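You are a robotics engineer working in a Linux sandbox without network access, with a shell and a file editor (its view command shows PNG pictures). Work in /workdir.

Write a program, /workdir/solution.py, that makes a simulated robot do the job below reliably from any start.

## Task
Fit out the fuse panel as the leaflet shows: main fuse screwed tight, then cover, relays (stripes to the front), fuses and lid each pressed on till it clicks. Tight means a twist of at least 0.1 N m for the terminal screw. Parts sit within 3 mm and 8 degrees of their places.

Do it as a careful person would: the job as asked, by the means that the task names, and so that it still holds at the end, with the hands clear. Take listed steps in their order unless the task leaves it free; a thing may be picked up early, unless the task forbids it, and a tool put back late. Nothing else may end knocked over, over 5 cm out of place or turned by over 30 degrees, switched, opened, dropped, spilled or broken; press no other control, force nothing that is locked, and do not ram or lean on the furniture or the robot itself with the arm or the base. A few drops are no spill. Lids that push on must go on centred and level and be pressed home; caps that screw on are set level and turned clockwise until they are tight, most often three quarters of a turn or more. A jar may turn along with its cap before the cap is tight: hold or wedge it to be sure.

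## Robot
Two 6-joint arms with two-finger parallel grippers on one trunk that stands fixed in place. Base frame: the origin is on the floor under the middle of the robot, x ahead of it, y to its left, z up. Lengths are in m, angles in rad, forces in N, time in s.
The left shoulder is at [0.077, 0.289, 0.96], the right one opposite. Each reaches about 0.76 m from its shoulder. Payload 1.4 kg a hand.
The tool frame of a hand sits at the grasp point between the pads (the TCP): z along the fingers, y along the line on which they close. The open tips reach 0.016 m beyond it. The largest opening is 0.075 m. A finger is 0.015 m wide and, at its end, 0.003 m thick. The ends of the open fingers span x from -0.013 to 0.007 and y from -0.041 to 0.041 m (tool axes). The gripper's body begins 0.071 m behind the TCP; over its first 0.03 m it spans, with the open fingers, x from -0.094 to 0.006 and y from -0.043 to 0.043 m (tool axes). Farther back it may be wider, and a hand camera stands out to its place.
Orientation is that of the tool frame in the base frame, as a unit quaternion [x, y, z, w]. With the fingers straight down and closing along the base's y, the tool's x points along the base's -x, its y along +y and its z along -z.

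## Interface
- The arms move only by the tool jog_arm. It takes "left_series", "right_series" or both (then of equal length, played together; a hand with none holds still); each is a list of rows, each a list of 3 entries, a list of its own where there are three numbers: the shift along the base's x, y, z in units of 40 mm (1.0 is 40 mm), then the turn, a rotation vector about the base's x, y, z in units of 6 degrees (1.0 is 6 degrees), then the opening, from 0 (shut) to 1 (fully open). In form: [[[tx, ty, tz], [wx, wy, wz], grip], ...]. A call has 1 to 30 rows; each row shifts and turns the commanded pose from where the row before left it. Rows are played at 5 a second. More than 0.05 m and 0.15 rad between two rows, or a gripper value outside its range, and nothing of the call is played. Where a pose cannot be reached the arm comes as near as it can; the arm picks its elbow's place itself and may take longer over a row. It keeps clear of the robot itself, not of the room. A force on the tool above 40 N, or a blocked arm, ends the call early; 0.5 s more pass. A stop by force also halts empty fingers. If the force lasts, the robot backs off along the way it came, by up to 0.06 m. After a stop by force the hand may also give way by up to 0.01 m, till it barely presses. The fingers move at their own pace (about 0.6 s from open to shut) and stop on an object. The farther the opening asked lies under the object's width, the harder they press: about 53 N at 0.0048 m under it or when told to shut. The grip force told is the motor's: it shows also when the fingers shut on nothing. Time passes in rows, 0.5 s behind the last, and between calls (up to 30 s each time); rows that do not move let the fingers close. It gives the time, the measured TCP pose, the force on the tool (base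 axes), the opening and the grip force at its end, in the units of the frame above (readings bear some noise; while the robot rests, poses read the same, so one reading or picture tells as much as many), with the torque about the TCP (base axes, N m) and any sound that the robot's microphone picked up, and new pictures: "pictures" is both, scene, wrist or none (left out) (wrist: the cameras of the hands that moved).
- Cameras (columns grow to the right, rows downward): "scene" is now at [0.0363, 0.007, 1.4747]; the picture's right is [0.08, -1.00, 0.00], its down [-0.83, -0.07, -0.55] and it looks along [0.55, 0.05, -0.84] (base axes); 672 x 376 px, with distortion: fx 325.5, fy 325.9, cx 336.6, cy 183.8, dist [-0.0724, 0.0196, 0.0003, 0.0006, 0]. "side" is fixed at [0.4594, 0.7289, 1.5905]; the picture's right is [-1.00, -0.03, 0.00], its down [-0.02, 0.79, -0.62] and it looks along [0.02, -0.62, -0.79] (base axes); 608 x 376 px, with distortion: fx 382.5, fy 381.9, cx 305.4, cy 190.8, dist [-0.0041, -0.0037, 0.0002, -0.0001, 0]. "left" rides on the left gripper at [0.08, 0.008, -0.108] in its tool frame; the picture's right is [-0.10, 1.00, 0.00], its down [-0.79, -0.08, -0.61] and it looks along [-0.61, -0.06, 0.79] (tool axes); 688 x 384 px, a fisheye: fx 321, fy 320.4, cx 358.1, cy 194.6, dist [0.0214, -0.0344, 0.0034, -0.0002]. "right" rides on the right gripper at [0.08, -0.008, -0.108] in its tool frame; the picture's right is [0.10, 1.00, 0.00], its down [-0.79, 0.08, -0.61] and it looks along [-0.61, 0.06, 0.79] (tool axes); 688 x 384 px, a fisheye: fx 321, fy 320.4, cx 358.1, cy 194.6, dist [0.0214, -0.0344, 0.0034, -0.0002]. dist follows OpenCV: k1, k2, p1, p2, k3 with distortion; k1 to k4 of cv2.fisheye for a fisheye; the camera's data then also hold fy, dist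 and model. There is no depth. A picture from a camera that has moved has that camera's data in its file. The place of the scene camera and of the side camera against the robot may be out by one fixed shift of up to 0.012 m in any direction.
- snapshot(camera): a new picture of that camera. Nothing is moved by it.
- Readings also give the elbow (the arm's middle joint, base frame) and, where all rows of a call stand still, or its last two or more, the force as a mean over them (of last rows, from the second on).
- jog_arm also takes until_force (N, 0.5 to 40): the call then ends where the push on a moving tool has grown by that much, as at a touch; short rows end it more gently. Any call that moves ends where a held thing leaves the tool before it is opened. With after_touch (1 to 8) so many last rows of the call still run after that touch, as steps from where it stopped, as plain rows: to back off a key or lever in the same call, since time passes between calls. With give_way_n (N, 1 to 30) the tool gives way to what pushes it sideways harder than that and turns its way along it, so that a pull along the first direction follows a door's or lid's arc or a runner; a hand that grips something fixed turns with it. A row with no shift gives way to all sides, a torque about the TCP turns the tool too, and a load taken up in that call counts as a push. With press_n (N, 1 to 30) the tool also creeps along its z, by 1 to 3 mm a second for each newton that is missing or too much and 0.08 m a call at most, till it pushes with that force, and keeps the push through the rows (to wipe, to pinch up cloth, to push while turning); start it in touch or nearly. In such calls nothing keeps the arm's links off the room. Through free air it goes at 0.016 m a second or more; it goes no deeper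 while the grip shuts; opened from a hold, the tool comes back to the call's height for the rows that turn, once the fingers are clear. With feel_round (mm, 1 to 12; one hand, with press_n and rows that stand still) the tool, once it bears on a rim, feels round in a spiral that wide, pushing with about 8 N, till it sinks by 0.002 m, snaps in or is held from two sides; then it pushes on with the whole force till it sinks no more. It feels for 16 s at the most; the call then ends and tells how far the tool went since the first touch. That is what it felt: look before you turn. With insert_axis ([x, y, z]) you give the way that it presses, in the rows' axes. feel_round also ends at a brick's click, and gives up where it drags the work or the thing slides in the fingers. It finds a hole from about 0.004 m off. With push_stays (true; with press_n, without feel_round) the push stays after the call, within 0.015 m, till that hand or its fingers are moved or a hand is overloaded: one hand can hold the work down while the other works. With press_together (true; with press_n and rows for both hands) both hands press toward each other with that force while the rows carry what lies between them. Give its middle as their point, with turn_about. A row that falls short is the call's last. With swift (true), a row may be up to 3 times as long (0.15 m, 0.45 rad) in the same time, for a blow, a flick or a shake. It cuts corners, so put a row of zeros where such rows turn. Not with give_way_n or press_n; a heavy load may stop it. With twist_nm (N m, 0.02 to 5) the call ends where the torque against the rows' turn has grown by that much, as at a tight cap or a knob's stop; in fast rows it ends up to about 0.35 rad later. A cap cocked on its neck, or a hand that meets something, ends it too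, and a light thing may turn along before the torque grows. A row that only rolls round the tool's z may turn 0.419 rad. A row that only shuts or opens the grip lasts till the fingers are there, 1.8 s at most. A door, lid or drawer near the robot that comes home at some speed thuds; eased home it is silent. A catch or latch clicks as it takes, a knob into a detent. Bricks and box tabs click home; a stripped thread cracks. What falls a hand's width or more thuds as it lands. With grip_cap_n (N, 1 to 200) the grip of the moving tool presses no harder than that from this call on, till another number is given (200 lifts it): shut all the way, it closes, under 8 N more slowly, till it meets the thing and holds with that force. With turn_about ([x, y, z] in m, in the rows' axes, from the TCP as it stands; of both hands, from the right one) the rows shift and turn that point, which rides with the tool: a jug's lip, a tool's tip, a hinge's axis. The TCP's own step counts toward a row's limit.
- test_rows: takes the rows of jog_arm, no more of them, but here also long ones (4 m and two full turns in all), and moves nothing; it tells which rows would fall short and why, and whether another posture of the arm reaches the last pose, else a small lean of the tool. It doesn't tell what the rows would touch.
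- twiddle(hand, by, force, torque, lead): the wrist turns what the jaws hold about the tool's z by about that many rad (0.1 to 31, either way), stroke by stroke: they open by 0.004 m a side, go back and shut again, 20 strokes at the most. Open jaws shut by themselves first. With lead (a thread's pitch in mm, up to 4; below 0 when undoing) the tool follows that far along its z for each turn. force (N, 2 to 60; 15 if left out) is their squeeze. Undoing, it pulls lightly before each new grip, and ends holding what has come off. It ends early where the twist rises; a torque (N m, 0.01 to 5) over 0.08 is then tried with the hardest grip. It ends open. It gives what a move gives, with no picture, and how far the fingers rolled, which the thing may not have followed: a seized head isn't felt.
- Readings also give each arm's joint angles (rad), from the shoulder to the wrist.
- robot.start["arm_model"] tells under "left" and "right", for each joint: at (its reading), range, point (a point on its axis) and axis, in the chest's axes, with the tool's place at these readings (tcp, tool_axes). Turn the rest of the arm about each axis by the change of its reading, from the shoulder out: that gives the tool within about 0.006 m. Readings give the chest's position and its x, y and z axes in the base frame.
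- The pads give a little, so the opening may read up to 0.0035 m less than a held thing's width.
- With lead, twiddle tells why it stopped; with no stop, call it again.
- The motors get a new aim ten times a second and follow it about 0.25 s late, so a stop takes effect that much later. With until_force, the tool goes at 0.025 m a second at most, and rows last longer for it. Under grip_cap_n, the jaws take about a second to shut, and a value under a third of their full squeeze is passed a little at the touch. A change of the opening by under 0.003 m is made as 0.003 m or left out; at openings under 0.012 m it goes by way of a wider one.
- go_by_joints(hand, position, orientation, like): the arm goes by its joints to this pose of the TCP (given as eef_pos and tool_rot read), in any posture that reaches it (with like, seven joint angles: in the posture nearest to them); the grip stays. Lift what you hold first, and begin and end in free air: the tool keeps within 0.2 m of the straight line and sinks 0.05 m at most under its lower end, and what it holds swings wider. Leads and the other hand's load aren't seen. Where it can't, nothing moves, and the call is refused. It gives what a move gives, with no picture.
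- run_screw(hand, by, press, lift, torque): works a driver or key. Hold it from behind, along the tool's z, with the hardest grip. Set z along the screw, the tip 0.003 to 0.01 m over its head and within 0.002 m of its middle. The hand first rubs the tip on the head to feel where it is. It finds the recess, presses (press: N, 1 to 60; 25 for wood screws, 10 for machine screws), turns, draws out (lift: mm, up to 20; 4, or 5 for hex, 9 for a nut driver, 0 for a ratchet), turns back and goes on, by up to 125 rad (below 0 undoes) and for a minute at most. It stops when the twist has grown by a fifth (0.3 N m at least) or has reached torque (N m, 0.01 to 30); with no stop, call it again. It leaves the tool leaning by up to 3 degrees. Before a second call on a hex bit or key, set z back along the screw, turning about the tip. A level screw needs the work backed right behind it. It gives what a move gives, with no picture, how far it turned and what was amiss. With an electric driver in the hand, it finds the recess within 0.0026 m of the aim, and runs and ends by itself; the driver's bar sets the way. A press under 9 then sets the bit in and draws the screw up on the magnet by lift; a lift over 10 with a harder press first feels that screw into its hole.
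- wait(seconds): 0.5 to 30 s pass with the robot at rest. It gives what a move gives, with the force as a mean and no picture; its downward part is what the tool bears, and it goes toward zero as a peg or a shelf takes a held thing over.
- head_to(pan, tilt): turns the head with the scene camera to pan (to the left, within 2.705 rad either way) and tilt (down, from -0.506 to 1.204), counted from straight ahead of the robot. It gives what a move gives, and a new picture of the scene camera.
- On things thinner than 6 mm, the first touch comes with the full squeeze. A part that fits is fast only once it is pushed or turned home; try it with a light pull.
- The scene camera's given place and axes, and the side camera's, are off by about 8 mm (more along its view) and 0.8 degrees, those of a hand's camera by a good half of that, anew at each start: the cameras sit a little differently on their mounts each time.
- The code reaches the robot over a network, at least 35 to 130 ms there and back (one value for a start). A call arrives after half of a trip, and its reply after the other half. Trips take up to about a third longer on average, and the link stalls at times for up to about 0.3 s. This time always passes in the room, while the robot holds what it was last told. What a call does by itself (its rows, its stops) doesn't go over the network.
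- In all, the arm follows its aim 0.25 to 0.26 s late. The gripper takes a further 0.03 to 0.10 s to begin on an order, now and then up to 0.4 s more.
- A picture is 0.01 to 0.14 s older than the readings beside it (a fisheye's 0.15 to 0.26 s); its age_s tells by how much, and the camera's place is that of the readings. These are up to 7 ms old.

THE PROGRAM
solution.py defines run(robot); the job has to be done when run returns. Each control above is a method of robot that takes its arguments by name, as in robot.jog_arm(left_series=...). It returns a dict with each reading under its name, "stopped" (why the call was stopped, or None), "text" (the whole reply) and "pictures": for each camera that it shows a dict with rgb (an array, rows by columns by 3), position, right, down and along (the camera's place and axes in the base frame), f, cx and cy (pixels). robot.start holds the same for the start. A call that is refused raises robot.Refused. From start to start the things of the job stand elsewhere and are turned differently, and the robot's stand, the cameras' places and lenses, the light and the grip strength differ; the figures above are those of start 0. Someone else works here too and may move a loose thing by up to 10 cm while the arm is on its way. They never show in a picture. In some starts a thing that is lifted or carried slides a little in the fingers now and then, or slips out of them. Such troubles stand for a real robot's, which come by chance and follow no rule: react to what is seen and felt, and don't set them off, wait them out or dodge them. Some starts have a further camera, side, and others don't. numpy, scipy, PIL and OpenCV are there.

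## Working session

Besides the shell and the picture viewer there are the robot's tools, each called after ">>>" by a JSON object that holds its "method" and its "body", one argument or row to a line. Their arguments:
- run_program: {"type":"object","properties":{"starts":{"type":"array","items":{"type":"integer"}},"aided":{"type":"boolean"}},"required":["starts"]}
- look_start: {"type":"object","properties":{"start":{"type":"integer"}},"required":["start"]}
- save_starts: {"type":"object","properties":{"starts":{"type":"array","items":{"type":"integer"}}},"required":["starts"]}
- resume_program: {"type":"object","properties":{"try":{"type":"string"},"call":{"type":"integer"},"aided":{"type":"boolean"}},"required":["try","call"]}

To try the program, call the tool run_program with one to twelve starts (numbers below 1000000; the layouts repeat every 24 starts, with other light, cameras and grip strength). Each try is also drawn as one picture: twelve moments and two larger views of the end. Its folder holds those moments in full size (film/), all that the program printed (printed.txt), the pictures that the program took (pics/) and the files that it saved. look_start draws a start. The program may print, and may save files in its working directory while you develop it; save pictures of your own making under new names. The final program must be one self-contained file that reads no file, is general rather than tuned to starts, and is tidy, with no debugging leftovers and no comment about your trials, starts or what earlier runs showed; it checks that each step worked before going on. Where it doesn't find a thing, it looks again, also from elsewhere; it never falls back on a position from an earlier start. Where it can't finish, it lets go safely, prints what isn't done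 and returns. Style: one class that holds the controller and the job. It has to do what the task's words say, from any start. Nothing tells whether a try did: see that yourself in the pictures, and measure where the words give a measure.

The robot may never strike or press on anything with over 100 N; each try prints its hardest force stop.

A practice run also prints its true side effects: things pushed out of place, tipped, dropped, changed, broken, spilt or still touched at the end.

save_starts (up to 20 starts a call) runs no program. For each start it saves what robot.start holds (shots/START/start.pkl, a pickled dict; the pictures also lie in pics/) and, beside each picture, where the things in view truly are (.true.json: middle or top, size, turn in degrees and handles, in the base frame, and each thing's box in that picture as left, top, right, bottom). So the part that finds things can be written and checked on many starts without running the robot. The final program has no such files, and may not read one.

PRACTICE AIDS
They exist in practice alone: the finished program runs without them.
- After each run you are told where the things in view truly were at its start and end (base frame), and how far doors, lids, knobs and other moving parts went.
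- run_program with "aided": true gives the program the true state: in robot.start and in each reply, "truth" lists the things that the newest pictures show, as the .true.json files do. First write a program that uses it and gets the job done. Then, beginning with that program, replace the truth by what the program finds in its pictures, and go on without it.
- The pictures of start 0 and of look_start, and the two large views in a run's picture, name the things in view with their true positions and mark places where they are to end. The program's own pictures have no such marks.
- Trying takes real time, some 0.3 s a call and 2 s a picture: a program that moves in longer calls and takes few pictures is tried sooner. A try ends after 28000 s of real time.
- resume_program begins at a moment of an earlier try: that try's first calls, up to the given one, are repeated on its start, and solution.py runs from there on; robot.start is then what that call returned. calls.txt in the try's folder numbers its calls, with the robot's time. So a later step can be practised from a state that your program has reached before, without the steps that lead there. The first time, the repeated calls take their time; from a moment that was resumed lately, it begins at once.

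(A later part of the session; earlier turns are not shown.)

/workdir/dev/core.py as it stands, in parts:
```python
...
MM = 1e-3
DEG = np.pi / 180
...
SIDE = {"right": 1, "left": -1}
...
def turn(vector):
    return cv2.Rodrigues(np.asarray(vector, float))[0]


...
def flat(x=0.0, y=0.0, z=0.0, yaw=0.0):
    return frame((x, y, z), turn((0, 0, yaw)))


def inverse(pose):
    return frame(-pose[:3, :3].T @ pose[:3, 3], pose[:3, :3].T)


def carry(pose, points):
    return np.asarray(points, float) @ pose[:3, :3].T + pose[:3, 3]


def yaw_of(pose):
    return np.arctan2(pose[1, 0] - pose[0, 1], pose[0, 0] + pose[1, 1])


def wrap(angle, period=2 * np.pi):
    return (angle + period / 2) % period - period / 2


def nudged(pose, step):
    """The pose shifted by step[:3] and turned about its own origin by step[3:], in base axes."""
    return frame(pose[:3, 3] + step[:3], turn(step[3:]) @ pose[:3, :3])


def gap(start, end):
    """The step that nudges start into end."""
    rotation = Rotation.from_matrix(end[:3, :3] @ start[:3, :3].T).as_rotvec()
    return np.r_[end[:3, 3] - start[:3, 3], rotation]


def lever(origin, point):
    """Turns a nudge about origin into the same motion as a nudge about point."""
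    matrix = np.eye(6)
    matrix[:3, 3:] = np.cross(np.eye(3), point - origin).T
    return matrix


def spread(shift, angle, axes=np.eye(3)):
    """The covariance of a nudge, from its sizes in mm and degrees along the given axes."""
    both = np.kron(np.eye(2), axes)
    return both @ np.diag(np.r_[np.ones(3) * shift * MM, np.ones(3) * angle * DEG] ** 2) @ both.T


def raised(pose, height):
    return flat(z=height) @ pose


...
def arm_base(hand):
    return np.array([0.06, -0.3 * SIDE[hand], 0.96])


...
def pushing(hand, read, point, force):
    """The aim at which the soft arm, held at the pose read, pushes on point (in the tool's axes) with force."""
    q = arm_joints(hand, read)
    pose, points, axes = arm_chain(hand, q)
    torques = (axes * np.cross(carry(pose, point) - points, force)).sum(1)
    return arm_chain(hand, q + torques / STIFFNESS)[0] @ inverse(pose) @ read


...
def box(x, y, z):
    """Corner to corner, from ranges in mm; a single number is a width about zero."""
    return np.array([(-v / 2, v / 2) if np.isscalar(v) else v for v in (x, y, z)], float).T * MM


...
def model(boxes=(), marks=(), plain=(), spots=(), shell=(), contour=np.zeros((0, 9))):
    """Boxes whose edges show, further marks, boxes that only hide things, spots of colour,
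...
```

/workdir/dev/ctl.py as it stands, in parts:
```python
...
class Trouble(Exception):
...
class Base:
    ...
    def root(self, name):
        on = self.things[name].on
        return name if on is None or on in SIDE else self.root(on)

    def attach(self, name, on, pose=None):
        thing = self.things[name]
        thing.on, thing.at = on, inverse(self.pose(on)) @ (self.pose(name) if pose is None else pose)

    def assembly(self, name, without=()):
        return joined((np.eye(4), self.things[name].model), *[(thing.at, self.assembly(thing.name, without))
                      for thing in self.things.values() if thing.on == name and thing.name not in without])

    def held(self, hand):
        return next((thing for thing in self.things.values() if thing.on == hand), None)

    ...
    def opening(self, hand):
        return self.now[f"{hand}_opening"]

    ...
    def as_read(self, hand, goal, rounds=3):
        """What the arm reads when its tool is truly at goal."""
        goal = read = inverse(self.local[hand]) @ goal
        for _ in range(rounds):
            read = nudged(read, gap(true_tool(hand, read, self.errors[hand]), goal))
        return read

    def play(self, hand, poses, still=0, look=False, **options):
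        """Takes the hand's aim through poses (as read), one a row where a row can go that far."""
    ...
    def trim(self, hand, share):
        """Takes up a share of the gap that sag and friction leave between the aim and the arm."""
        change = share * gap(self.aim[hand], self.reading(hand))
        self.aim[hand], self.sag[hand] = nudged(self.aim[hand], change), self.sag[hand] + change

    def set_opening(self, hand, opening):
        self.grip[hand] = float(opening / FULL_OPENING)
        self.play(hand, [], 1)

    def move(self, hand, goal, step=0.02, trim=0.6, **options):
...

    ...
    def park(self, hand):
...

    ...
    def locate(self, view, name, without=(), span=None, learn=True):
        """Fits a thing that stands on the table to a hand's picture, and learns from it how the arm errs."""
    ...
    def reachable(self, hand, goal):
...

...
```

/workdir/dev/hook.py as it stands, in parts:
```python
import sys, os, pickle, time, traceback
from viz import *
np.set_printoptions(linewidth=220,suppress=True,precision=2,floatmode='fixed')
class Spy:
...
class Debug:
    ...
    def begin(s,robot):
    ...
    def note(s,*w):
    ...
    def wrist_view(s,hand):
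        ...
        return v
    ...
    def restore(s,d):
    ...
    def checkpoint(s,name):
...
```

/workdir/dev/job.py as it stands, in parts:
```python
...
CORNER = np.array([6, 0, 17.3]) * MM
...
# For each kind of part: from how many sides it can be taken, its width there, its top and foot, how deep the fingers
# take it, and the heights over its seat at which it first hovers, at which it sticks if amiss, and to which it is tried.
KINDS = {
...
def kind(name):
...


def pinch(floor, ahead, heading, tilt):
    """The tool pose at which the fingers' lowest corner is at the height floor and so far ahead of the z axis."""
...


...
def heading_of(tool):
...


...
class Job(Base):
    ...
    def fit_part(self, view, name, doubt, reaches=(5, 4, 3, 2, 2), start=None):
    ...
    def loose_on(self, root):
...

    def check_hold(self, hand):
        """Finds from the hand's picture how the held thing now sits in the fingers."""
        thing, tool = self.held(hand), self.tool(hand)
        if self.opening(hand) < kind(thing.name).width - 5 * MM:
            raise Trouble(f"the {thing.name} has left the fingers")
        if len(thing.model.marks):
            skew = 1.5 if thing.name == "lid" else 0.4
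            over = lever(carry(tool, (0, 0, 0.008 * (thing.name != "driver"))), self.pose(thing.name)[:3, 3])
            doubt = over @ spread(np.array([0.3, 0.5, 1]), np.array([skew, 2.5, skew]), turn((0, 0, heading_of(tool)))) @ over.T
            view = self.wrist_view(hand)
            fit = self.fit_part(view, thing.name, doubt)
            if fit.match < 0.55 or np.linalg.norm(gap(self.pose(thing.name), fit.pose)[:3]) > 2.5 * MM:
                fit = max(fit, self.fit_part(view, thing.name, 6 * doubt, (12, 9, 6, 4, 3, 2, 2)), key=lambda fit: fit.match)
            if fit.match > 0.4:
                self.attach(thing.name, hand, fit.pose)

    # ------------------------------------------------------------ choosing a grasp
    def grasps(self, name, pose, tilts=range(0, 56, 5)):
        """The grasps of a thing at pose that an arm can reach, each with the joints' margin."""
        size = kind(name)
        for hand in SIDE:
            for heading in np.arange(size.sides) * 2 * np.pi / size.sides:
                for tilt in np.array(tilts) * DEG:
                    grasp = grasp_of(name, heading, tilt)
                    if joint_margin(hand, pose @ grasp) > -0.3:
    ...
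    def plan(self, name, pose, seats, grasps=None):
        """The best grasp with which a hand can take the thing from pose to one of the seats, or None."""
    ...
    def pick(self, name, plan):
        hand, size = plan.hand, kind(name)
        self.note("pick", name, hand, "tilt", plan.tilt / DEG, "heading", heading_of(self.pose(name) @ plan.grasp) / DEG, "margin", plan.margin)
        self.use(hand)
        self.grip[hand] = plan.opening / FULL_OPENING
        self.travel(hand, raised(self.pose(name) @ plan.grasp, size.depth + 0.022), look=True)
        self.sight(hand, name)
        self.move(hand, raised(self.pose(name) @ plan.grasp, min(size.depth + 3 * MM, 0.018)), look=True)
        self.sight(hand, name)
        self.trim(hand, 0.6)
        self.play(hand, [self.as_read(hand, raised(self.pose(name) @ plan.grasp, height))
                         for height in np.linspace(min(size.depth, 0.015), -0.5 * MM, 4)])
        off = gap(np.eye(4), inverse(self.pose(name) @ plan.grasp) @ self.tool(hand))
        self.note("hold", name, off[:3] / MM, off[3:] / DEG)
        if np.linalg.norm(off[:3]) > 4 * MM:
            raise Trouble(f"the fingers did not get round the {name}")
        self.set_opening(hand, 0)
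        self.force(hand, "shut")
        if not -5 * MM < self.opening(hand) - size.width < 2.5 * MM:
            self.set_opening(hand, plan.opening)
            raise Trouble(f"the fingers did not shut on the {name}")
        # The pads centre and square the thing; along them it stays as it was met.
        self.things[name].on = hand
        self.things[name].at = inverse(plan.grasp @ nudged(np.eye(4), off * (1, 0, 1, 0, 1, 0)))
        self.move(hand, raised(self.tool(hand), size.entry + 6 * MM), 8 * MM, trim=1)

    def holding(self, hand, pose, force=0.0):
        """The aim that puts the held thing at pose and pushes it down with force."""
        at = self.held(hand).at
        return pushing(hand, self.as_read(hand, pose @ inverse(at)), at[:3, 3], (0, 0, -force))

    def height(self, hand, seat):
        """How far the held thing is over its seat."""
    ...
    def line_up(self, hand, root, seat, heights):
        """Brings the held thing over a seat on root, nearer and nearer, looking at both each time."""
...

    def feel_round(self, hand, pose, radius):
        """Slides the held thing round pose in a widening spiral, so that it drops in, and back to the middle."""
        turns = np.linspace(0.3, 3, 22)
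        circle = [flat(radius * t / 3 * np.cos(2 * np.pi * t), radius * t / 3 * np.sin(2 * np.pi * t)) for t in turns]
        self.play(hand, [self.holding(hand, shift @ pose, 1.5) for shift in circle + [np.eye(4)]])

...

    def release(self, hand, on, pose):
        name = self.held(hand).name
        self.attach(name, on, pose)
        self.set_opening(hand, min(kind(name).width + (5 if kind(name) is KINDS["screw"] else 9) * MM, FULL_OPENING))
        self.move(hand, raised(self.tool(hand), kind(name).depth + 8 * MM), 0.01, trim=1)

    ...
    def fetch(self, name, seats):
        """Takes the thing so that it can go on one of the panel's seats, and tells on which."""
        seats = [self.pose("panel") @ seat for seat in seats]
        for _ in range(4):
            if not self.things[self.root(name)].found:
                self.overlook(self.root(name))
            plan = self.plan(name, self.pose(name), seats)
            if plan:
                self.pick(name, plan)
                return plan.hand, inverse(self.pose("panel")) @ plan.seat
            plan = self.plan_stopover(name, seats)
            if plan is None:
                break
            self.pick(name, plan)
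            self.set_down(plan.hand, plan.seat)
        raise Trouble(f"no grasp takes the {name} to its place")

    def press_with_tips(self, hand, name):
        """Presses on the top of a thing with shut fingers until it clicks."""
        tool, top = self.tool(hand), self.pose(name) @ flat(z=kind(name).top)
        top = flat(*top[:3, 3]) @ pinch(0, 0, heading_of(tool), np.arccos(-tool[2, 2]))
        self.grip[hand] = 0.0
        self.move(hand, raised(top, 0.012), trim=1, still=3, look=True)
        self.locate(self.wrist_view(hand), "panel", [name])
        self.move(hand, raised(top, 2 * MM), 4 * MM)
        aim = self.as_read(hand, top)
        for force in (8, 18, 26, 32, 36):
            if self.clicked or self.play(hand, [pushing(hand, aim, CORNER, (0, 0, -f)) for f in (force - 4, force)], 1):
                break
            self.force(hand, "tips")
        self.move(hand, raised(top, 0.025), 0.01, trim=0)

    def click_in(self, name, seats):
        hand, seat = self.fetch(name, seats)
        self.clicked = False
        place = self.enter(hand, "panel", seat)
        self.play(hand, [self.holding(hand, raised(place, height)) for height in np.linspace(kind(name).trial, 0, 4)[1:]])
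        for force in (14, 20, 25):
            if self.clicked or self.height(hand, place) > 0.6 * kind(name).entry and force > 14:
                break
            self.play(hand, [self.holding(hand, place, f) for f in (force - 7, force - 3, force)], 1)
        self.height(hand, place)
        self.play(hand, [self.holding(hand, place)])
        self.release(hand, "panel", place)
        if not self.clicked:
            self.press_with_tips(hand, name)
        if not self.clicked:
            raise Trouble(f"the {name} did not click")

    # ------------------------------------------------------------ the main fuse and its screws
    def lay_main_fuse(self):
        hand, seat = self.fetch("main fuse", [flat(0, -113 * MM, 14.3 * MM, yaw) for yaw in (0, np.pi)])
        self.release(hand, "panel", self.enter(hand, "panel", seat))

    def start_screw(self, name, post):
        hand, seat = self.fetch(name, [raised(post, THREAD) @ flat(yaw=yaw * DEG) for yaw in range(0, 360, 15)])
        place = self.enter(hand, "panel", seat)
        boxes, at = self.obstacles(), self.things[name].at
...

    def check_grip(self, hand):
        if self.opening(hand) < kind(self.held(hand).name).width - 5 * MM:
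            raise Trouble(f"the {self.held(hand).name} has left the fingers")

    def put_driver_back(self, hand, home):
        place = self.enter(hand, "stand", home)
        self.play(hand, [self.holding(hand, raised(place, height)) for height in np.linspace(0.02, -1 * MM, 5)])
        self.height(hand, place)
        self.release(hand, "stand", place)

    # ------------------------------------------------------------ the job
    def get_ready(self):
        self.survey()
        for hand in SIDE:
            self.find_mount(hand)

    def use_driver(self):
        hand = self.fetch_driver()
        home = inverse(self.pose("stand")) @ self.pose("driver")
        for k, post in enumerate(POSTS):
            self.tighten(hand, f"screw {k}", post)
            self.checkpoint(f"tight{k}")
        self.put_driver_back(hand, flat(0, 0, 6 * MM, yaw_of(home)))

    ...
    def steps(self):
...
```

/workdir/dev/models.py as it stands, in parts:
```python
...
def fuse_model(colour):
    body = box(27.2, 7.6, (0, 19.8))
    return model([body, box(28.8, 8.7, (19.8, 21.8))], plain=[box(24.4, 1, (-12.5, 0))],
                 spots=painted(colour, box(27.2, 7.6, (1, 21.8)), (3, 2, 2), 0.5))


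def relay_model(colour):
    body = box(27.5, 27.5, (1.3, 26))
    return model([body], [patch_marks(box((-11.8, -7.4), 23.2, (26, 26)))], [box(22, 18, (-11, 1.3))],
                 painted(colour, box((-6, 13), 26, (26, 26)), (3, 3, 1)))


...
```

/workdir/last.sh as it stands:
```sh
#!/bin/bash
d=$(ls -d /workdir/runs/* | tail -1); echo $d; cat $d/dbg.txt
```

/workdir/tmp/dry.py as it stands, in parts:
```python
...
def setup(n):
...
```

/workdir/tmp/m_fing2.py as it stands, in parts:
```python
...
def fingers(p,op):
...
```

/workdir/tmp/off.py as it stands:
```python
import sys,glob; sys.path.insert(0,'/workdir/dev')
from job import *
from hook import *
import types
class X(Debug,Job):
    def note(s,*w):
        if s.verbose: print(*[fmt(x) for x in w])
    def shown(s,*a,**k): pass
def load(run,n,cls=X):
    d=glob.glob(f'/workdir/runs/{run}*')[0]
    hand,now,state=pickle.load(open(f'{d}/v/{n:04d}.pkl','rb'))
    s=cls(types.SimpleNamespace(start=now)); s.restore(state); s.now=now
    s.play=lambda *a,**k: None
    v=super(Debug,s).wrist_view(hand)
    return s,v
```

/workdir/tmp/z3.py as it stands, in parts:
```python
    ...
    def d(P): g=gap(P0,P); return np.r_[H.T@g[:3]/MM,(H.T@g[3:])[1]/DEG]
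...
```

View /workdir/tmp/a.png

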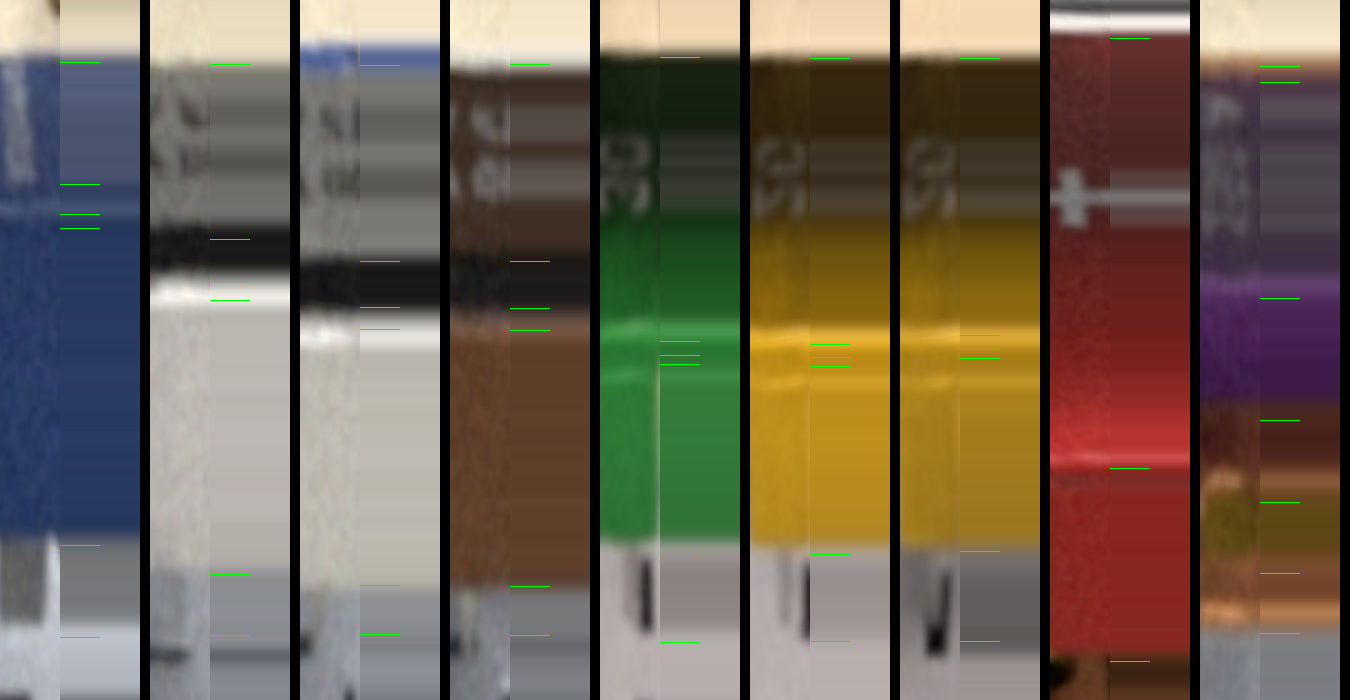

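```bash
cd /workdir; python - <<'E'
import re
p='dev/job.py'; t=open(p).read()
def sub(a,b,new):
    global t
    i=t.index(a); j=t.index(b,i); t=t[:i]+new+t[j:]
sub('    def check_hold(self, hand):','    # ------------------------------------------------------------ choosing a grasp','''    def check_grip(self, hand):
        if self.opening(hand) < kind(self.held(hand).name).width - 5 * MM:
            raise Trouble(f"the {self.held(hand).name} has left the fingers")

    def check_hold(self, hand):
        """Finds from the hand's picture how the held thing now sits in the fingers."""
        self.check_grip(hand)
        thing, tool = self.held(hand), self.tool(hand)
        if len(thing.model.marks):
            pose, axes, view = self.pose(thing.name), turn((0, 0, heading_of(tool))), self.wrist_view(hand)
            over = lever(carry(tool, (0, 0, 0.008 * (thing.name != "driver"))), pose[:3, 3])
            skew, pivot = {"lid": (1.5, 2.5), "driver": (0.4, 2.5)}.get(thing.name, (0.2, 0.2))
            fit = self.fit_part(view, thing.name, over @ spread(np.array([0.3, 0.4, 0.8]), np.array([skew, pivot, skew]), axes) @ over.T)
            slid = self.fit_part(view, thing.name, over @ spread(np.array([2.5, 0.8, 3]), np.array([2 * skew, 6, 2 * skew]), axes) @ over.T,
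                                 (12, 9, 6, 4, 3, 2, 2))
            change = gap(fit.pose, slid.pose)
            if slid.count > 1.2 * fit.count and (np.linalg.norm(change[:3]) > 2.5 * MM or np.linalg.norm(change[3:]) > 4 * DEG):
                self.note("SLID", change[:3] / MM, change[3:] / DEG)
                fit = slid
            if fit.match > 0.4:
                self.attach(thing.name, hand, fit.pose)

''')
sub('        off = gap(np.eye(4), inverse(self.pose(name) @ plan.grasp) @ self.tool(hand))','    def holding(','''        if np.linalg.norm(gap(self.pose(name) @ plan.grasp, self.tool(hand))[:3]) > 4 * MM:
            raise Trouble(f"the fingers did not get round the {name}")
        self.set_opening(hand, 0)
        self.force(hand, "shut")
        if not -5 * MM < self.opening(hand) - size.width < 2.5 * MM:
            self.set_opening(hand, plan.opening)
            raise Trouble(f"the fingers did not shut on the {name}")
        # The pads centre and square the thing; along them it stays as it was met.
        off = gap(np.eye(4), inverse(self.pose(name) @ plan.grasp) @ self.tool(hand))
        self.note("hold", name, off[:3] / MM, off[3:] / DEG)
        self.things[name].on = hand
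        self.things[name].at = inverse(plan.grasp @ nudged(np.eye(4), off * (1, 0, 1, 0, 1, 0)))
        self.move(hand, raised(self.tool(hand), size.entry + 6 * MM), 8 * MM, trim=1)

''')
sub('    def feel_round(','    def release(','''    def seen_off(self, hand, root, place):
        """The held thing's shift from place as the camera shows it: under load the readings are no guide."""
        local = self.local[hand]
        self.locate(self.wrist_view(hand), root, self.loose_on(root), learn=False)
        self.height(hand, self.pose(root) @ place)
        off, self.local[hand] = (inverse(self.pose(root) @ place) @ self.pose(self.held(hand).name))[:3, 3], local
        return off

    def enter(self, hand, root, seat):
        """Lowers the held thing into its seat on root. Where it meets the rim, it is lifted and tried at the next likely spot."""
        name = self.held(hand).name
        size = kind(name)
        spots = np.mgrid[-3:3.1:0.25, -3:3.1:0.25].reshape(2, -1).T * MM
        odds = (1 + (spots ** 2).sum(1) / MM ** 2) ** -2
        for attempt in range(3):
            place = self.line_up(hand, root, seat, (size.hover, size.entry + 3.5 * MM)[attempt > 0:])
            self.trim(hand, 0.6)
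            lead = np.zeros(2)
            for peck in range(6):
                spot = spots[odds.argmax()]
                rim = raised(place @ flat(*(spot + lead)), size.entry)
                rows = [(6, 0), (6, 0), (3.5, 0)] * (peck > 0) + [(1.5, 0), (-0.5, 0), (-2.5, 0), (-2.5, 3), (-2.5, 6)]
                self.play(hand, [self.holding(hand, raised(rim, height * MM), force) for height, force in rows], look=True)
                off = self.seen_off(hand, root, seat)
                self.note("peck", spot / MM, lead / MM, off / MM, self.held_truth(hand))
                if off[2] < size.entry - 1.4 * MM:
                    return self.pose(root) @ seat
                odds *= 1 - 0.9 * np.exp(-(np.linalg.norm(spots - off[:2], axis=1) / (0.7 * MM)) ** 4)
                lead += np.clip(0.7 * (spot - off[:2]), -MM, MM)
            self.play(hand, [self.holding(hand, raised(rim, 8 * MM))])
        raise Trouble(f"the {name} does not go into its place")

''')
sub('        seats = [self.pose("panel") @ seat for seat in seats]\n        for _','            if not self.things[self.root(name)].found','''        thing = self.things[name]
        if thing.on in SIDE:
            return thing.on, max(seats, key=lambda seat: self.reachable(thing.on, self.pose("panel") @ seat @ inverse(thing.at)))
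        seats = [self.pose("panel") @ seat for seat in seats]
        for _ in range(4):
''')
sub('    def press_with_tips(','    # ------------------------------------------------------------ the main fuse and its','''    def press(self, hand, aim, point, limit):
        """Pushes down with a point of the tool, harder and harder, until a click is heard or the force is at its limit."""
        for force in range(14, 90, 7):
            stopped = self.clicked or self.play(hand, [pushing(hand, aim, point, (0, 0, -f)) for f in (force - 4, force)], 1)
            self.force(hand, f"press {force}")
            if stopped or self.clicked or self.now[f"{hand}_contact_force"][2] > limit:
                break
        self.play(hand, [aim])

    def press_with_tips(self, hand, name):
        """Presses on the top of a thing with shut fingers until it clicks."""
        tool, top = self.tool(hand), self.pose(name) @ flat(z=kind(name).top)
        top = flat(*top[:3, 3]) @ pinch(0, 0, heading_of(tool), np.arccos(-tool[2, 2]))
        self.grip[hand] = 0.0
        self.move(hand, raised(top, 0.014), trim=1, still=3, look=True)
        self.locate(self.wrist_view(hand), "panel", [name])
        self.move(hand, raised(top, 2 * MM), 4 * MM)
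        self.press(hand, self.as_read(hand, top), CORNER, 35)
        self.move(hand, raised(top, 0.025), 0.01, trim=0)

    def click_in(self, name, seats):
        hand, seat = self.fetch(name, seats)
        size, self.clicked = kind(name), False
        place = self.enter(hand, "panel", seat)
        self.play(hand, [self.holding(hand, raised(place, height), 4) for height in np.linspace(size.entry - 5 * MM, 0, 4)])
        self.press(hand, self.holding(hand, place), self.things[name].at[:3, 3], 27)
        if not self.clicked and self.seen_off(hand, "panel", seat)[2] > size.entry - 1.4 * MM:
            raise Trouble(f"the {name} is not in its place")
        self.release(hand, "panel", place)
        if not self.clicked:
            self.press_with_tips(hand, name)
        if not self.clicked:
            raise Trouble(f"the {name} did not click")

''')
sub('    def check_grip(self, hand):\n        if self.opening(hand) < kind(self.held(hand).name).width - 5 * MM:\n            raise Trouble(f"the {self.held(hand).name} has left the fingers")\n\n    def put_driver_back','    def put_driver_back','')
t=t.replace('''        place = self.enter(hand, "panel", seat)
        boxes, at''','''        place = self.enter(hand, "panel", seat)
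        self.play(hand, [self.holding(hand, raised(place, height * MM)) for height in (1, -1)])
        boxes, at''')
t=re.sub(r', trial=-?[\d.]+\)',')',t)
t=t.replace("at which it first hovers, at which it sticks if amiss, and to which it is tried.","at which it first hovers and at which it sticks if amiss.")
open(p,'w').write(t)
p='dev/models.py'; t=open(p).read()
t=t.replace('''    body = box(27.2, 7.6, (0, 19.8))
    return model([body, box(28.8, 8.7, (19.8, 21.8))],''','''    return model([box(27.2, 7.6, (0.2, 18.4)), box(28.8, 8.7, (18.4, 21.3))],''')
t=t.replace("body = box(27.5, 27.5, (1.3, 26))","body = box(27.5, 27.5, (1.3, 25.5))")
open(p,'w').write(t)
p='dev/hook.py'; t=open(p).read()
t+='''    def held_truth(s,hand):
        th=s.held(hand); P=s.pose(th.name); c=carry(P,[0,0,(kind(th.name).top+kind(th.name).foot)/2]); w=th.name.split()[0]
        T=[t for t in s.last_truth if w in t['name'] and (w!='fuse' or t['name'].endswith(' fuse'))]
        if not T: return ''
        t=min(T,key=lambda t:np.linalg.norm(t['centre']-c)); return ('truth-est',np.array(t['centre'])*1e3-c*1e3,'tilt',t['tilt'],'est',round(np.arccos(min(P[2,2],1))/DEG,1))
'''
t=t.replace("from viz import *","from viz import *\nfrom job import kind")
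open(p,'w').write(t)
E
grep -n "def put_driver_back" -B3 dev/job.py; grep -n "trial" dev/job.py; cd tmp; python z3.py | grep "(0, 0, 0)\|(0, 0, 6)" | grep -v "main\|cover"
```

```text
455-            self.play(hand, [tip(yaw, -1)] * (2 if twist > 0.1 else 0) + back(yaw), look=True, swift=True)
456-        raise Trouble(f"the {name} does not get tight")
457-
458:    def put_driver_back(self, hand, home):
032 47 relay 01 (0, 0, 0) narrow 0.65 55 [0.07 0.25 2.00 0.04] wide 0.73 62 [-0.64  0.32  2.33  0.63]
032 47 relay 01 (0, 0, 6) narrow 0.44 37 [-2.32  0.38  0.78  6.01] wide 0.72 61 [-0.72  0.33  2.35  0.75]
032 61 relay 00 (0, 0, 0) narrow 0.70 59 [-0.01  0.13  0.65  0.07] wide 0.75 63 [-0.56  0.13  0.95  0.53]
032 61 relay 00 (0, 0, 6) narrow 0.48 41 [-2.29  0.06  1.16  5.95] wide 0.74 62 [-0.65  0.12  0.98  0.63]
032 75 relay 10 (0, 0, 0) narrow 0.79 68 [-0.03  0.14  0.43  0.08] wide 0.81 70 [-0.59  0.13  0.77  0.56]
032 75 relay 10 (0, 0, 6) narrow 0.71 61 [-2.24  0.11  1.19  5.92] wide 0.81 70 [-0.62  0.13  0.74  0.66]
032 88 relay 11 (0, 0, 0) narrow 0.76 65 [ 0.01 -0.05 -0.23 -0.05] wide 0.71 61 [-0.02 -0.06 -0.18  0.07]
032 88 relay 11 (0, 0, 6) narrow 0.55 46 [-2.08 -0.09  0.49  5.90] wide 0.66 57 [-0.61 -0.09  0.12  1.62]
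032 89 relay 11 (0, 0, 0) narrow 0.76 65 [-0.01 -0.07 -0.21 -0.05] wide 0.81 70 [ 0.03 -0.08 -0.17 -0.31]
032 89 relay 11 (0, 0, 6) narrow 0.52 44 [-2.12 -0.11  0.29  5.92] wide 0.76 65 [-0.05 -0.08 -0.17  0.01]
032 117 fuse 01 (0, 0, 0) narrow 0.64 29 [ 0.08 -0.20  0.72 -0.00] wide 0.60 26 [-0.50 -0.21  1.06  2.85]
032 117 fuse 01 (0, 0, 6) narrow 0.48 21 [-1.95 -0.19  0.53  6.01] wide 0.60 26 [-0.63 -0.21  1.09  3.16]
032 118 fuse 01 (0, 0, 0) narrow 0.62 28 [ 0.09 -0.27  0.70 -0.01] wide 0.56 24 [-0.50 -0.27  1.03  3.02]
032 118 fuse 01 (0, 0, 6) narrow 0.45 20 [-1.81 -0.19  1.66  5.99] wide 0.56 24 [-0.64 -0.27  1.04  3.42]
032 130 fuse 03 (0, 0, 0) narrow 0.60 27 [ 0.06 -0.04  0.24 -0.02] wide 0.57 25 [-0.71 -0.13  0.77  2.70]
032 130 fuse 03 (0, 0, 6) narrow 0.48 21 [-1.92 -0.11  1.28  5.99] wide 0.57 25 [-0.82 -0.13  0.83  2.94]
032 131 fuse 03 (0, 0, 0) narrow 0.82 37 [ 0.01  0.18  0.21 -0.02] wide 0.75 33 [-1.36  0.21  1.25  3.10]
032 131 fuse 03 (0, 0, 6) narrow 0.70 31 [-1.96  0.25  1.21  6.02] wide 0.75 33 [-1.43  0.21  1.25  3.30]
```

```bash
cd /workdir; cat > solution.py <<'E'
import sys; sys.path.insert(0,'/workdir/dev')
from job import *
from hook import *
class X(Debug,Job): pass
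def run(robot):
    s=X(robot); s.begin(robot)
    hand,now,state=pickle.load(open('/workdir/runs/032_start16/v/0130.pkl','rb')); at=state['things']['fuse 03']['at']
    hand,now,state=pickle.load(open('/workdir/runs/032_start16/v/0131.pkl','rb')); state.pop('truth',None); s.restore(state); s.robot.n=131
    s.things['fuse 03'].at=at
    try:
        for k,(label,f) in enumerate(s.steps()):
            if k<11: continue
            s.step=k; s.note('=====',k,label,s.now['t'],'cpu',time.process_time())
            if k: s.checkpoint(f's{k}')
            f()
        for h in SIDE: s.park(h)
    except Exception: s.note(traceback.format_exc())
E
```

```text
(no output)
```

>>> {"method": "resume_program", "body": {
  "try": "032_start16",
  "call": 131,
  "aided": true
}}

```text
start 16: the program ran to its end; ended at 413 s after 105 calls; force stops 0; side effects: none; picture: runs/036_start16/film.png
truly, at the start (base frame, m): main fuse middle [0.581, -0.187, 0.763], turned -81.0 degrees; green fuse middle [0.44, 0.332, 0.771], turned -91.0 degrees; yellow fuse middle [0.393, 0.369, 0.771], turned -91.0 degrees; red fuse middle [0.391, 0.261, 0.771], turned -91.0 degrees; orange fuse middle [0.439, 0.296, 0.771], turned -91.0 degrees; blue fuse middle [0.392, 0.333, 0.771], turned -91.0 degrees; orange fuse middle [0.441, 0.368, 0.771], turned -91.0 degrees; yellow fuse middle [0.439, 0.26, 0.771], turned -91.0 degrees; green fuse middle [0.391, 0.297, 0.771], turned -91.0 degrees; blue relay middle [0.372, -0.259, 0.773], turned -172.0 degrees; white relay middle [0.312, -0.206, 0.773], turned -82.0 degrees; white relay middle [0.363, -0.199, 0.773], turned -82.0 degrees; brown relay middle [0.32, -0.266, 0.773], turned 8.0 degrees; terminal screw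 middle [0.611, -0.241, 0.76], turned -81.0 degrees; terminal cover middle [0.571, -0.374, 0.755], turned 52.0 degrees; fuse panel lid middle [0.555, 0.327, 0.772], turned -95.0 degrees
truly, at the end (base frame, m): green fuse middle [0.489, 0.122, 0.775], turned -90.0 degrees; yellow fuse middle [0.441, 0.06, 0.775], turned -90.0 degrees; red fuse middle [0.489, 0.06, 0.775], turned -90.0 degrees; orange fuse middle [0.441, 0.091, 0.775], turned -90.0 degrees; blue fuse middle [0.441, 0.122, 0.776], turned -90.0 degrees; orange fuse middle [0.489, 0.029, 0.775], turned -90.0 degrees; yellow fuse middle [0.489, 0.091, 0.775], turned -90.0 degrees; green fuse middle [0.441, 0.029, 0.775], turned -90.0 degrees; blue relay middle [0.489, -0.014, 0.778], turned -91.0 degrees; white relay middle [0.441, -0.014, 0.778], turned -90.0 degrees; white relay middle [0.489, -0.06, 0.778], turned -90.0 degrees; brown relay middle [0.441, -0.06, 0.778], turned -90.0 degrees; terminal screw middle [0.568, -0.248, 0.76], turned -81.0 degrees; terminal screw middle [0.611, -0.241, 0.76], turned -81.0 degrees; terminal cover middle [0.465, -0.103, 0.785], turned 90.0 degrees; fuse panel lid middle [0.465, 0.01, 0.794], turned -90.0 degrees
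```

```bash
cd /workdir; ./last.sh | grep -v "travel room\|shut t" | awk '/===== 18/{f=1} f || !/locate|fit |off seat|CHECK/' | cut -c1-200
```

```text
/workdir/runs/036_start16
[131] ===== 11 fuse 1 233.50 cpu 0.33
[134] peck [0.00 0.00] [0.00 0.00] [-0.28  0.27  8.04] ('truth-est', array([ 23.27, -11.70,   0.93]), 'tilt', 0, 'est', np.float64(0.0))
[136]    << jog_arm 241.00  heard: snap
[136] press 14 t 241.00 tip [24.02 81.75  9.14] F [-0.40  0.40 13.80] M [0.03 0.04 0.03] open 8.00 53.10
[139] ===== 12 fuse 2 243.90 cpu 1.25
[139] pick fuse 13 left tilt 15.00 heading -1.66 margin 0.82
[143] hold fuse 13 [-0.51 -1.27  1.23] [0.07 0.09 0.14]
[147] peck [0.00 0.00] [0.00 0.00] [-0.29 -0.30  7.36] ('truth-est', array([ 23.79, -10.45,   0.17]), 'tilt', 0, 'est', np.float64(0.2))
[149]    << jog_arm 261.80  heard: snap
[149] press 14 t 261.80 tip [24.24 50.52  7.66] F [ 1.30 -1.70 15.20] M [0.09 0.32 0.02] open 8.00 52.90
[152] ===== 13 fuse 3 264.70 cpu 3.56
[152] pick fuse 00 left tilt 15.00 heading -1.35 margin 0.92
[156] hold fuse 00 [-0.10 -0.51  1.34] [-0.11 -0.21  0.14]
[160] peck [0.00 0.00] [0.00 0.00] [-0.15  0.07  8.73] ('truth-est', array([ 23.47, -11.24,   1.36]), 'tilt', 1, 'est', np.float64(0.1))
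[162]    << jog_arm 283.80  heard: snap
[162] press 14 t 283.80 tip [24.11 19.78  6.35] F [-1.00  0.90 15.90] M [ 0.02  0.13 -0.02] open 8.00 52.90
[165] ===== 14 fuse 4 286.70 cpu 6.05
[165] pick fuse 11 left tilt 15.00 heading -1.75 margin 0.83
[169] hold fuse 11 [-0.35 -0.34  0.81] [ 0.13 -0.45  0.04]
[173] peck [0.00 0.00] [0.00 0.00] [-0.17 -0.33  9.53] ('truth-est', array([ 23.20, -11.10,   0.54]), 'tilt', 0, 'est', np.float64(0.3))
[175]    << jog_arm 305.80  heard: snap
[175] press 14 t 305.80 tip [-23.60 113.37   9.41] F [-0.10 -0.20 16.30] M [0.02 0.03 0.03] open 8.00 52.70
[178] ===== 15 fuse 5 308.70 cpu 8.93
[178] pick fuse 02 left tilt 15.00 heading -1.49 margin 0.94
[182] hold fuse 02 [-0.13 -0.23  0.40] [ 0.15  0.12 -0.07]
[186] peck [0.00 0.00] [0.00 0.00] [-0.17  1.08 12.54] ('truth-est', array([ 23.88, -11.30,   1.21]), 'tilt', 2, 'est', np.float64(0.1))
[187] peck [0.00 0.00] [ 0.12 -0.76] [ 0.19 -0.35  8.71] ('truth-est', array([ 23.16, -11.12,   0.25]), 'tilt', 1, 'est', np.float64(0.3))
[189]    << jog_arm 328.80  heard: snap
[189] press 14 t 328.80 tip [-24.05  80.39   8.51] F [-1.40  0.90 16.70] M [-0.05  0.08 -0.05] open 8.00 52.80
[192] ===== 16 fuse 6 331.80 cpu 11.93
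[192] pick fuse 10 left tilt 15.00 heading -1.53 margin 0.86
[196] hold fuse 10 [-0.01  0.52  0.01] [ 0.13 -0.11 -0.04]
[200] peck [0.00 0.00] [0.00 0.00] [-0.54  0.18  7.27] ('truth-est', array([ 23.76, -11.68,   0.69]), 'tilt', 0, 'est', np.float64(0.2))
[202]    << jog_arm 352.50  heard: snap
[202] press 14 t 352.50 tip [-24.39  50.73   9.05] F [ 0.40 -0.30 15.90] M [ 0.04  0.12 -0.04] open 8.00 53.00
[205] ===== 17 fuse 7 355.40 cpu 15.50
[205] pick fuse 12 left tilt 15.00 heading -1.55 margin 0.81
[209] hold fuse 12 [ 0.54  0.30 -0.26] [-0.14  0.02  0.19]
[213] peck [0.00 0.00] [0.00 0.00] [-0.11 -0.61  8.00] ('truth-est', array([ 23.34, -11.08,   0.76]), 'tilt', 0, 'est', np.float64(0.1))
[215]    << jog_arm 374.50  heard: snap
[215] press 14 t 374.50 tip [-24.51  19.85   8.59] F [-1.20 -1.00 15.80] M [ 0.02  0.04 -0.02] open 8.00 53.20
[218] ===== 18 lid 377.60 cpu 18.68
[218] CHECKPOINT s18 call 218 t 377.60 real 345.56
[219] locate lid 0.57 202 [-0.88 -2.69 -2.14] [-0.08  0.30 -4.84]
[219] pick lid left tilt 15.00 heading -4.83 margin 0.59
[220] locate lid 0.58 188 [ 0.46  0.02 -0.56] [ 0.07  0.19 -0.04]
[221] locate lid 0.56 183 [-0.08  0.12 -0.79] [ 0.08  0.17 -0.05]
[223] hold lid [-1.08 -0.31 -0.25] [-0.14  0.04  0.08]
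[225] locate panel 0.65 920 [ 0.44 -0.25  1.36] [0.06 0.02 0.01]
[225] fit lid 0.66 205 [-0.21 -0.09 -0.01] [-0.08  0.53  0.10]
[225] fit lid 0.69 211 [-0.03 -0.24 -0.19] [-0.03  0.71  0.08]
[225] off seat [-1.40 -1.34 44.00] [-0.12  0.98 -0.19] F [ 3.10 -1.80 -2.60] 393.90
[226] locate panel 0.65 831 [ 0.03 -1.35  1.04] [ 0.05  0.13 -0.16]
[226] fit lid 0.66 183 [-0.00 -0.01 -0.05] [ 0.00  0.06 -0.01]
[226] fit lid 0.67 185 [ 0.01 -0.01 -0.09] [ 0.00  0.10 -0.01]
[226] off seat [-0.73  1.98 11.80] [ 0.23 -0.00  0.23] F [ 0.90 -0.50 -2.80] 396.00
[227] locate panel 0.64 775 [ 0.13 -0.47  0.44] [ 0.04  0.21 -0.03]
[227] off seat [-0.19  0.64  2.72] [ 0.01 -0.09  0.09] F [-0.20 -0.20 -1.50] 398.30
[227] peck [0.00 0.00] [0.00 0.00] [-0.19  0.64  2.72] ('truth-est', array([ 22.06, -11.45,   2.28]), 'tilt', 1, 'est', np.float64(0.0))
[229] press 14 t 401.20 tip [ 0.91  0.27 42.79] F [-0.50  1.20  8.00] M [-0.18  0.13  0.02] open 69.50 53.20
[230] press 21 t 402.40 tip [ 0.55  1.91 41.26] F [-1.10  0.90 13.90] M [-0.25 -0.23 -0.04] open 69.50 52.90
[231] press 28 t 403.60 tip [-0.34  2.72 39.68] F [ 1.80  0.00 21.90] M [0.12 0.36 0.00] open 69.50 53.00
[232]    << jog_arm 404.80  heard: snap
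[232] press 35 t 404.80 tip [-2.09  3.32 36.57] F [-1.70  1.00 24.60] M [-0.77 -0.36 -0.10] open 69.50 52.90
```

View /workdir/runs/036_start16/film.png

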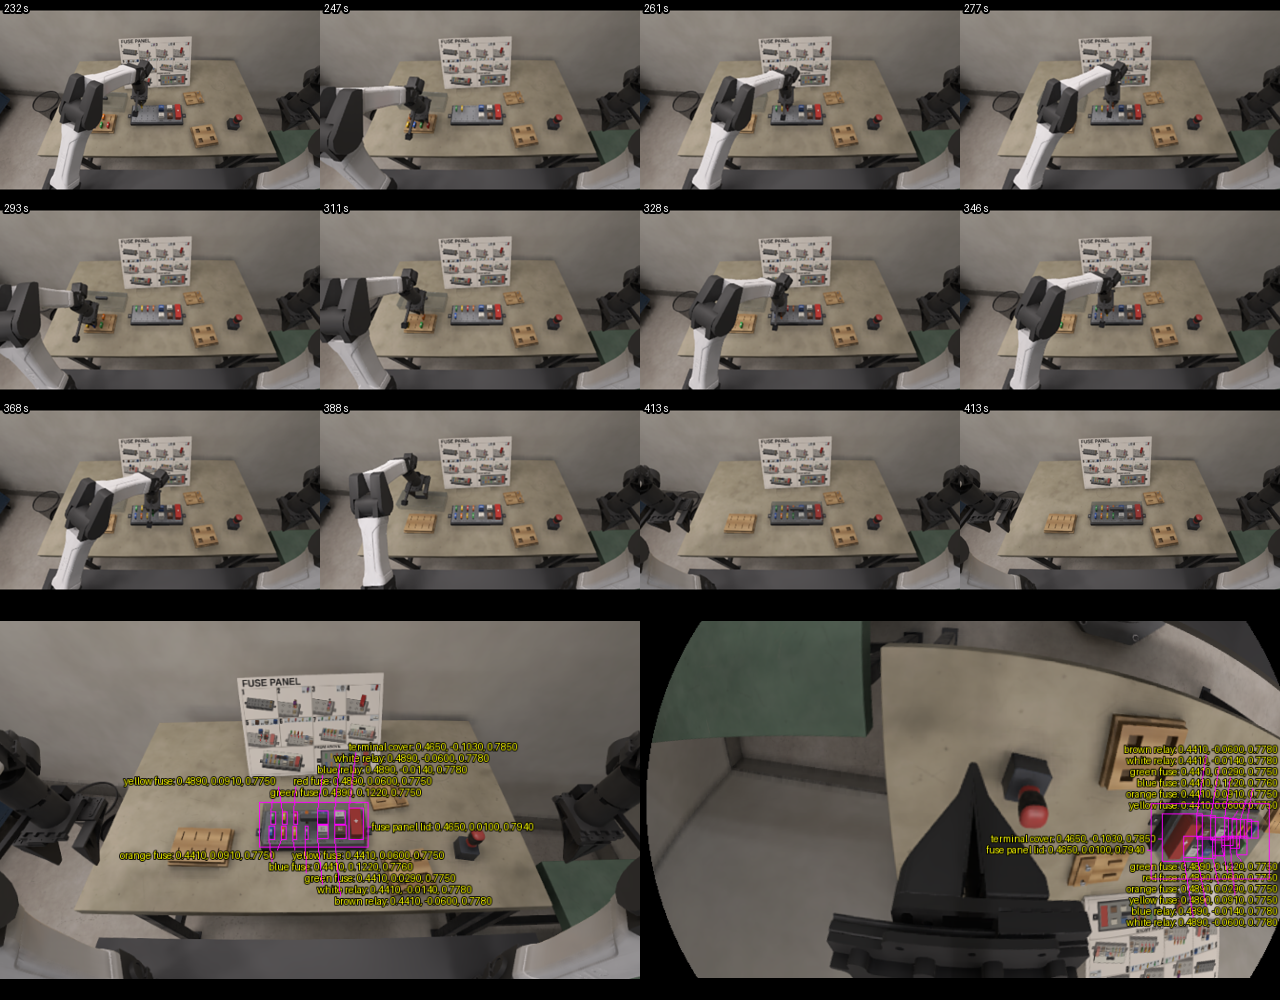

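```bash
cd /workdir/tmp; cat > z7.py <<'E'
from dry import *
for n in range(24):
    s,miss=setup(n); out=[]
    for name in ('panel','cover','main fuse','stand','lid','relay rack','fuse rack'):
        P=s.pose(name); h=min(SIDE,key=lambda h:np.linalg.norm(P[:3,3]-arm_base(h))); d=P[:3,3]-arm_base(h)
        out.append(f"{name[:5]} ({P[0,3]:.2f},{P[1,3]:+.2f}) r{np.hypot(*d[:2]):.2f} y{wrap(yaw_of(P)-np.arctan2(d[1],d[0]),np.pi)/DEG:+3.0f}")
    print(n,' | '.join(out),miss)
E
python z7.py; nproc
```

```text
0 panel (0.59,+0.07) r0.58 y+24 | cover (0.52,-0.33) r0.46 y+10 | main  (0.65,-0.12) r0.61 y-12 | stand (0.64,-0.37) r0.58 y+13 | lid (0.64,+0.36) r0.59 y -3 | relay (0.47,-0.14) r0.44 y -9 | fuse  (0.48,+0.30) r0.42 y -6 ['stand']
1 panel (0.63,-0.00) r0.64 y-27 | cover (0.68,-0.32) r0.62 y-20 | main  (0.76,-0.16) r0.72 y-28 | stand (0.55,-0.41) r0.50 y+19 | lid (0.72,+0.31) r0.66 y+11 | relay (0.51,-0.24) r0.45 y+28 | fuse  (0.51,+0.33) r0.45 y-21 ['lid', 'stand']
2 panel (0.51,+0.01) r0.53 y+33 | cover (0.72,-0.34) r0.66 y+17 | main  (0.61,-0.20) r0.56 y+13 | stand (0.37,-0.39) r0.32 y -4 | lid (0.62,+0.36) r0.56 y +1 | relay (0.39,-0.26) r0.34 y-26 | fuse  (0.40,+0.24) r0.34 y -2 []
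3 panel (0.51,+0.01) r0.54 y+32 | cover (0.64,-0.38) r0.59 y-82 | main  (0.57,-0.17) r0.53 y-57 | stand (0.49,-0.36) r0.44 y+44 | lid (0.59,+0.35) r0.53 y-11 | relay (0.38,-0.20) r0.34 y -4 | fuse  (0.42,+0.32) r0.36 y-16 []
4 panel (0.56,+0.05) r0.56 y+26 | cover (0.66,-0.20) r0.60 y-32 | main  (0.68,-0.05) r0.66 y-27 | stand (0.42,-0.32) r0.36 y +5 | lid (0.65,+0.35) r0.59 y +3 | relay (0.48,-0.18) r0.44 y-16 | fuse  (0.44,+0.25) r0.39 y +8 []
5 panel (0.56,-0.04) r0.56 y-27 | cover (0.76,-0.38) r0.70 y -0 | main  (0.63,-0.24) r0.57 y+22 | stand (0.50,-0.43) r0.46 y+64 | lid (0.66,+0.28) r0.60 y-12 | relay (0.47,-0.30) r0.41 y-18 | fuse  (0.49,+0.26) r0.43 y+12 []
6 panel (0.51,+0.01) r0.53 y+32 | cover (0.64,-0.35) r0.58 y +1 | main  (0.64,-0.20) r0.59 y-40 | stand (0.55,-0.41) r0.50 y+18 | lid (0.55,+0.32) r0.49 y +3 | relay (0.42,-0.21) r0.37 y-33 | fuse  (0.39,+0.27) r0.33 y-13 ['lid', 'stand']
7 panel (0.56,-0.04) r0.57 y-25 | cover (0.73,-0.33) r0.67 y-20 | main  (0.69,-0.18) r0.64 y-36 | stand (0.52,-0.41) r0.47 y+33 | lid (0.65,+0.32) r0.59 y-20 | relay (0.46,-0.23) r0.40 y-39 | fuse  (0.45,+0.28) r0.39 y -9 []
8 panel (0.47,+0.01) r0.50 y+35 | cover (0.43,-0.35) r0.37 y-17 | main  (0.53,-0.18) r0.49 y-30 | stand (0.48,-0.43) r0.44 y+23 | lid (0.55,+0.32) r0.49 y +8 | relay (0.35,-0.22) r0.31 y -3 | fuse  (0.36,+0.28) r0.30 y +4 ['stand']
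9 panel (0.56,+0.10) r0.54 y+22 | cover (0.72,-0.25) r0.66 y-15 | main  (0.63,-0.12) r0.60 y-21 | stand (0.51,-0.33) r0.45 y +4 | lid (0.61,+0.40) r0.56 y-17 | relay (0.44,-0.17) r0.40 y-19 | fuse  (0.44,+0.31) r0.38 y -7 ['lid', 'stand']
10 panel (0.53,+0.07) r0.52 y+27 | cover (0.61,-0.29) r0.55 y-59 | main  (0.59,-0.13) r0.56 y-25 | stand (0.52,-0.31) r0.46 y-89 | lid (0.56,+0.38) r0.51 y-15 | relay (0.44,-0.19) r0.39 y-29 | fuse  (0.41,+0.38) r0.36 y +0 ['stand']
11 panel (0.51,+0.01) r0.53 y+32 | cover (0.66,-0.33) r0.60 y+11 | main  (0.60,-0.20) r0.55 y -4 | stand (0.55,-0.42) r0.50 y-76 | lid (0.58,+0.31) r0.52 y -1 | relay (0.40,-0.19) r0.36 y-36 | fuse  (0.41,+0.32) r0.35 y+15 ['lid', 'stand']
12 panel (0.56,+0.06) r0.56 y+25 | cover (0.61,-0.33) r0.55 y-17 | main  (0.66,-0.14) r0.62 y +9 | stand (0.50,-0.33) r0.44 y +6 | lid (0.62,+0.35) r0.56 y+11 | relay (0.49,-0.19) r0.44 y-21 | fuse  (0.43,+0.36) r0.38 y-10 []
13 panel (0.57,-0.04) r0.57 y-27 | cover (0.65,-0.43) r0.61 y-20 | main  (0.69,-0.26) r0.63 y +4 | stand (0.57,-0.48) r0.54 y+25 | lid (0.64,+0.28) r0.58 y +3 | relay (0.43,-0.23) r0.38 y-11 | fuse  (0.48,+0.18) r0.44 y+40 ['stand']
14 panel (0.58,+0.08) r0.56 y+23 | cover (0.74,-0.32) r0.68 y+86 | main  (0.62,-0.15) r0.58 y-27 | stand (0.49,-0.30) r0.43 y+84 | lid (0.65,+0.38) r0.59 y -1 | relay (0.44,-0.14) r0.41 y-29 | fuse  (0.47,+0.32) r0.41 y+21 ['lid', 'stand']
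15 panel (0.58,+0.05) r0.58 y+23 | cover (0.76,-0.28) r0.70 y+33 | main  (0.61,-0.17) r0.57 y-16 | stand (0.48,-0.35) r0.42 y-83 | lid (0.27,+0.07) r0.31 y+47 | relay (0.45,-0.19) r0.40 y-22 | fuse  (0.47,+0.29) r0.41 y-11 ['lid', 'stand']
16 panel (0.44,+0.02) r0.48 y+36 | cover (0.57,-0.37) r0.52 y-30 | main  (0.58,-0.19) r0.53 y -3 | stand (0.39,-0.39) r0.34 y+16 | lid (0.56,+0.33) r0.50 y -8 | relay (0.32,-0.22) r0.28 y-10 | fuse  (0.39,+0.33) r0.34 y -5 ['stand']
17 panel (0.52,-0.01) r0.54 y-32 | cover (0.60,-0.39) r0.54 y +8 | main  (0.58,-0.17) r0.54 y+13 | stand (0.50,-0.42) r0.45 y+15 | lid (0.68,+0.34) r0.62 y+12 | relay (0.40,-0.21) r0.35 y-14 | fuse  (0.46,+0.32) r0.40 y-21 ['stand']
18 panel (0.53,+0.02) r0.55 y+31 | cover (0.71,-0.29) r0.65 y -1 | main  (0.60,-0.21) r0.55 y-35 | stand (0.69,-0.26) r0.63 y +2 | lid (0.55,+0.36) r0.49 y -7 | relay (0.44,-0.19) r0.40 y-34 | fuse  (0.41,+0.27) r0.35 y -7 ['stand']
19 panel (0.62,+0.05) r0.62 y+24 | cover (0.73,-0.31) r0.67 y-15 | main  (0.73,-0.08) r0.71 y-42 | stand (0.54,-0.37) r0.49 y-88 | lid (0.68,+0.39) r0.62 y-29 | relay (0.49,-0.22) r0.44 y-28 | fuse  (0.49,+0.32) r0.43 y-15 ['stand']
20 panel (0.51,-0.01) r0.54 y-33 | cover (0.53,-0.39) r0.48 y-60 | main  (0.63,-0.12) r0.60 y-22 | stand (0.46,-0.33) r0.40 y+11 | lid (0.62,+0.33) r0.56 y-12 | relay (0.42,-0.22) r0.37 y-37 | fuse  (0.45,+0.25) r0.39 y +7 ['stand']
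21 panel (0.47,-0.02) r0.49 y-35 | cover (0.52,-0.35) r0.46 y+30 | main  (0.47,-0.19) r0.42 y -3 | stand (0.41,-0.42) r0.37 y+19 | lid (0.42,+0.07) r0.43 y-39 | relay (0.34,-0.28) r0.28 y+14 | fuse  (0.37,+0.24) r0.31 y-13 ['lid', 'stand']
22 panel (0.50,+0.02) r0.52 y+33 | cover (0.51,-0.39) r0.46 y+27 | main  (0.60,-0.22) r0.55 y -1 | stand (0.40,-0.41) r0.36 y-72 | lid (0.64,+0.33) r0.58 y+11 | relay (0.36,-0.18) r0.33 y-10 | fuse  (0.39,+0.26) r0.34 y+19 ['stand']
23 panel (0.53,+0.00) r0.55 y-33 | cover (0.69,-0.36) r0.63 y+18 | main  (0.57,-0.18) r0.53 y +9 | stand (0.38,-0.38) r0.33 y+13 | lid (0.26,+0.09) r0.29 y+47 | relay (0.40,-0.23) r0.35 y-41 | fuse  (0.45,+0.32) r0.39 y-14 ['lid', 'stand']
2
```

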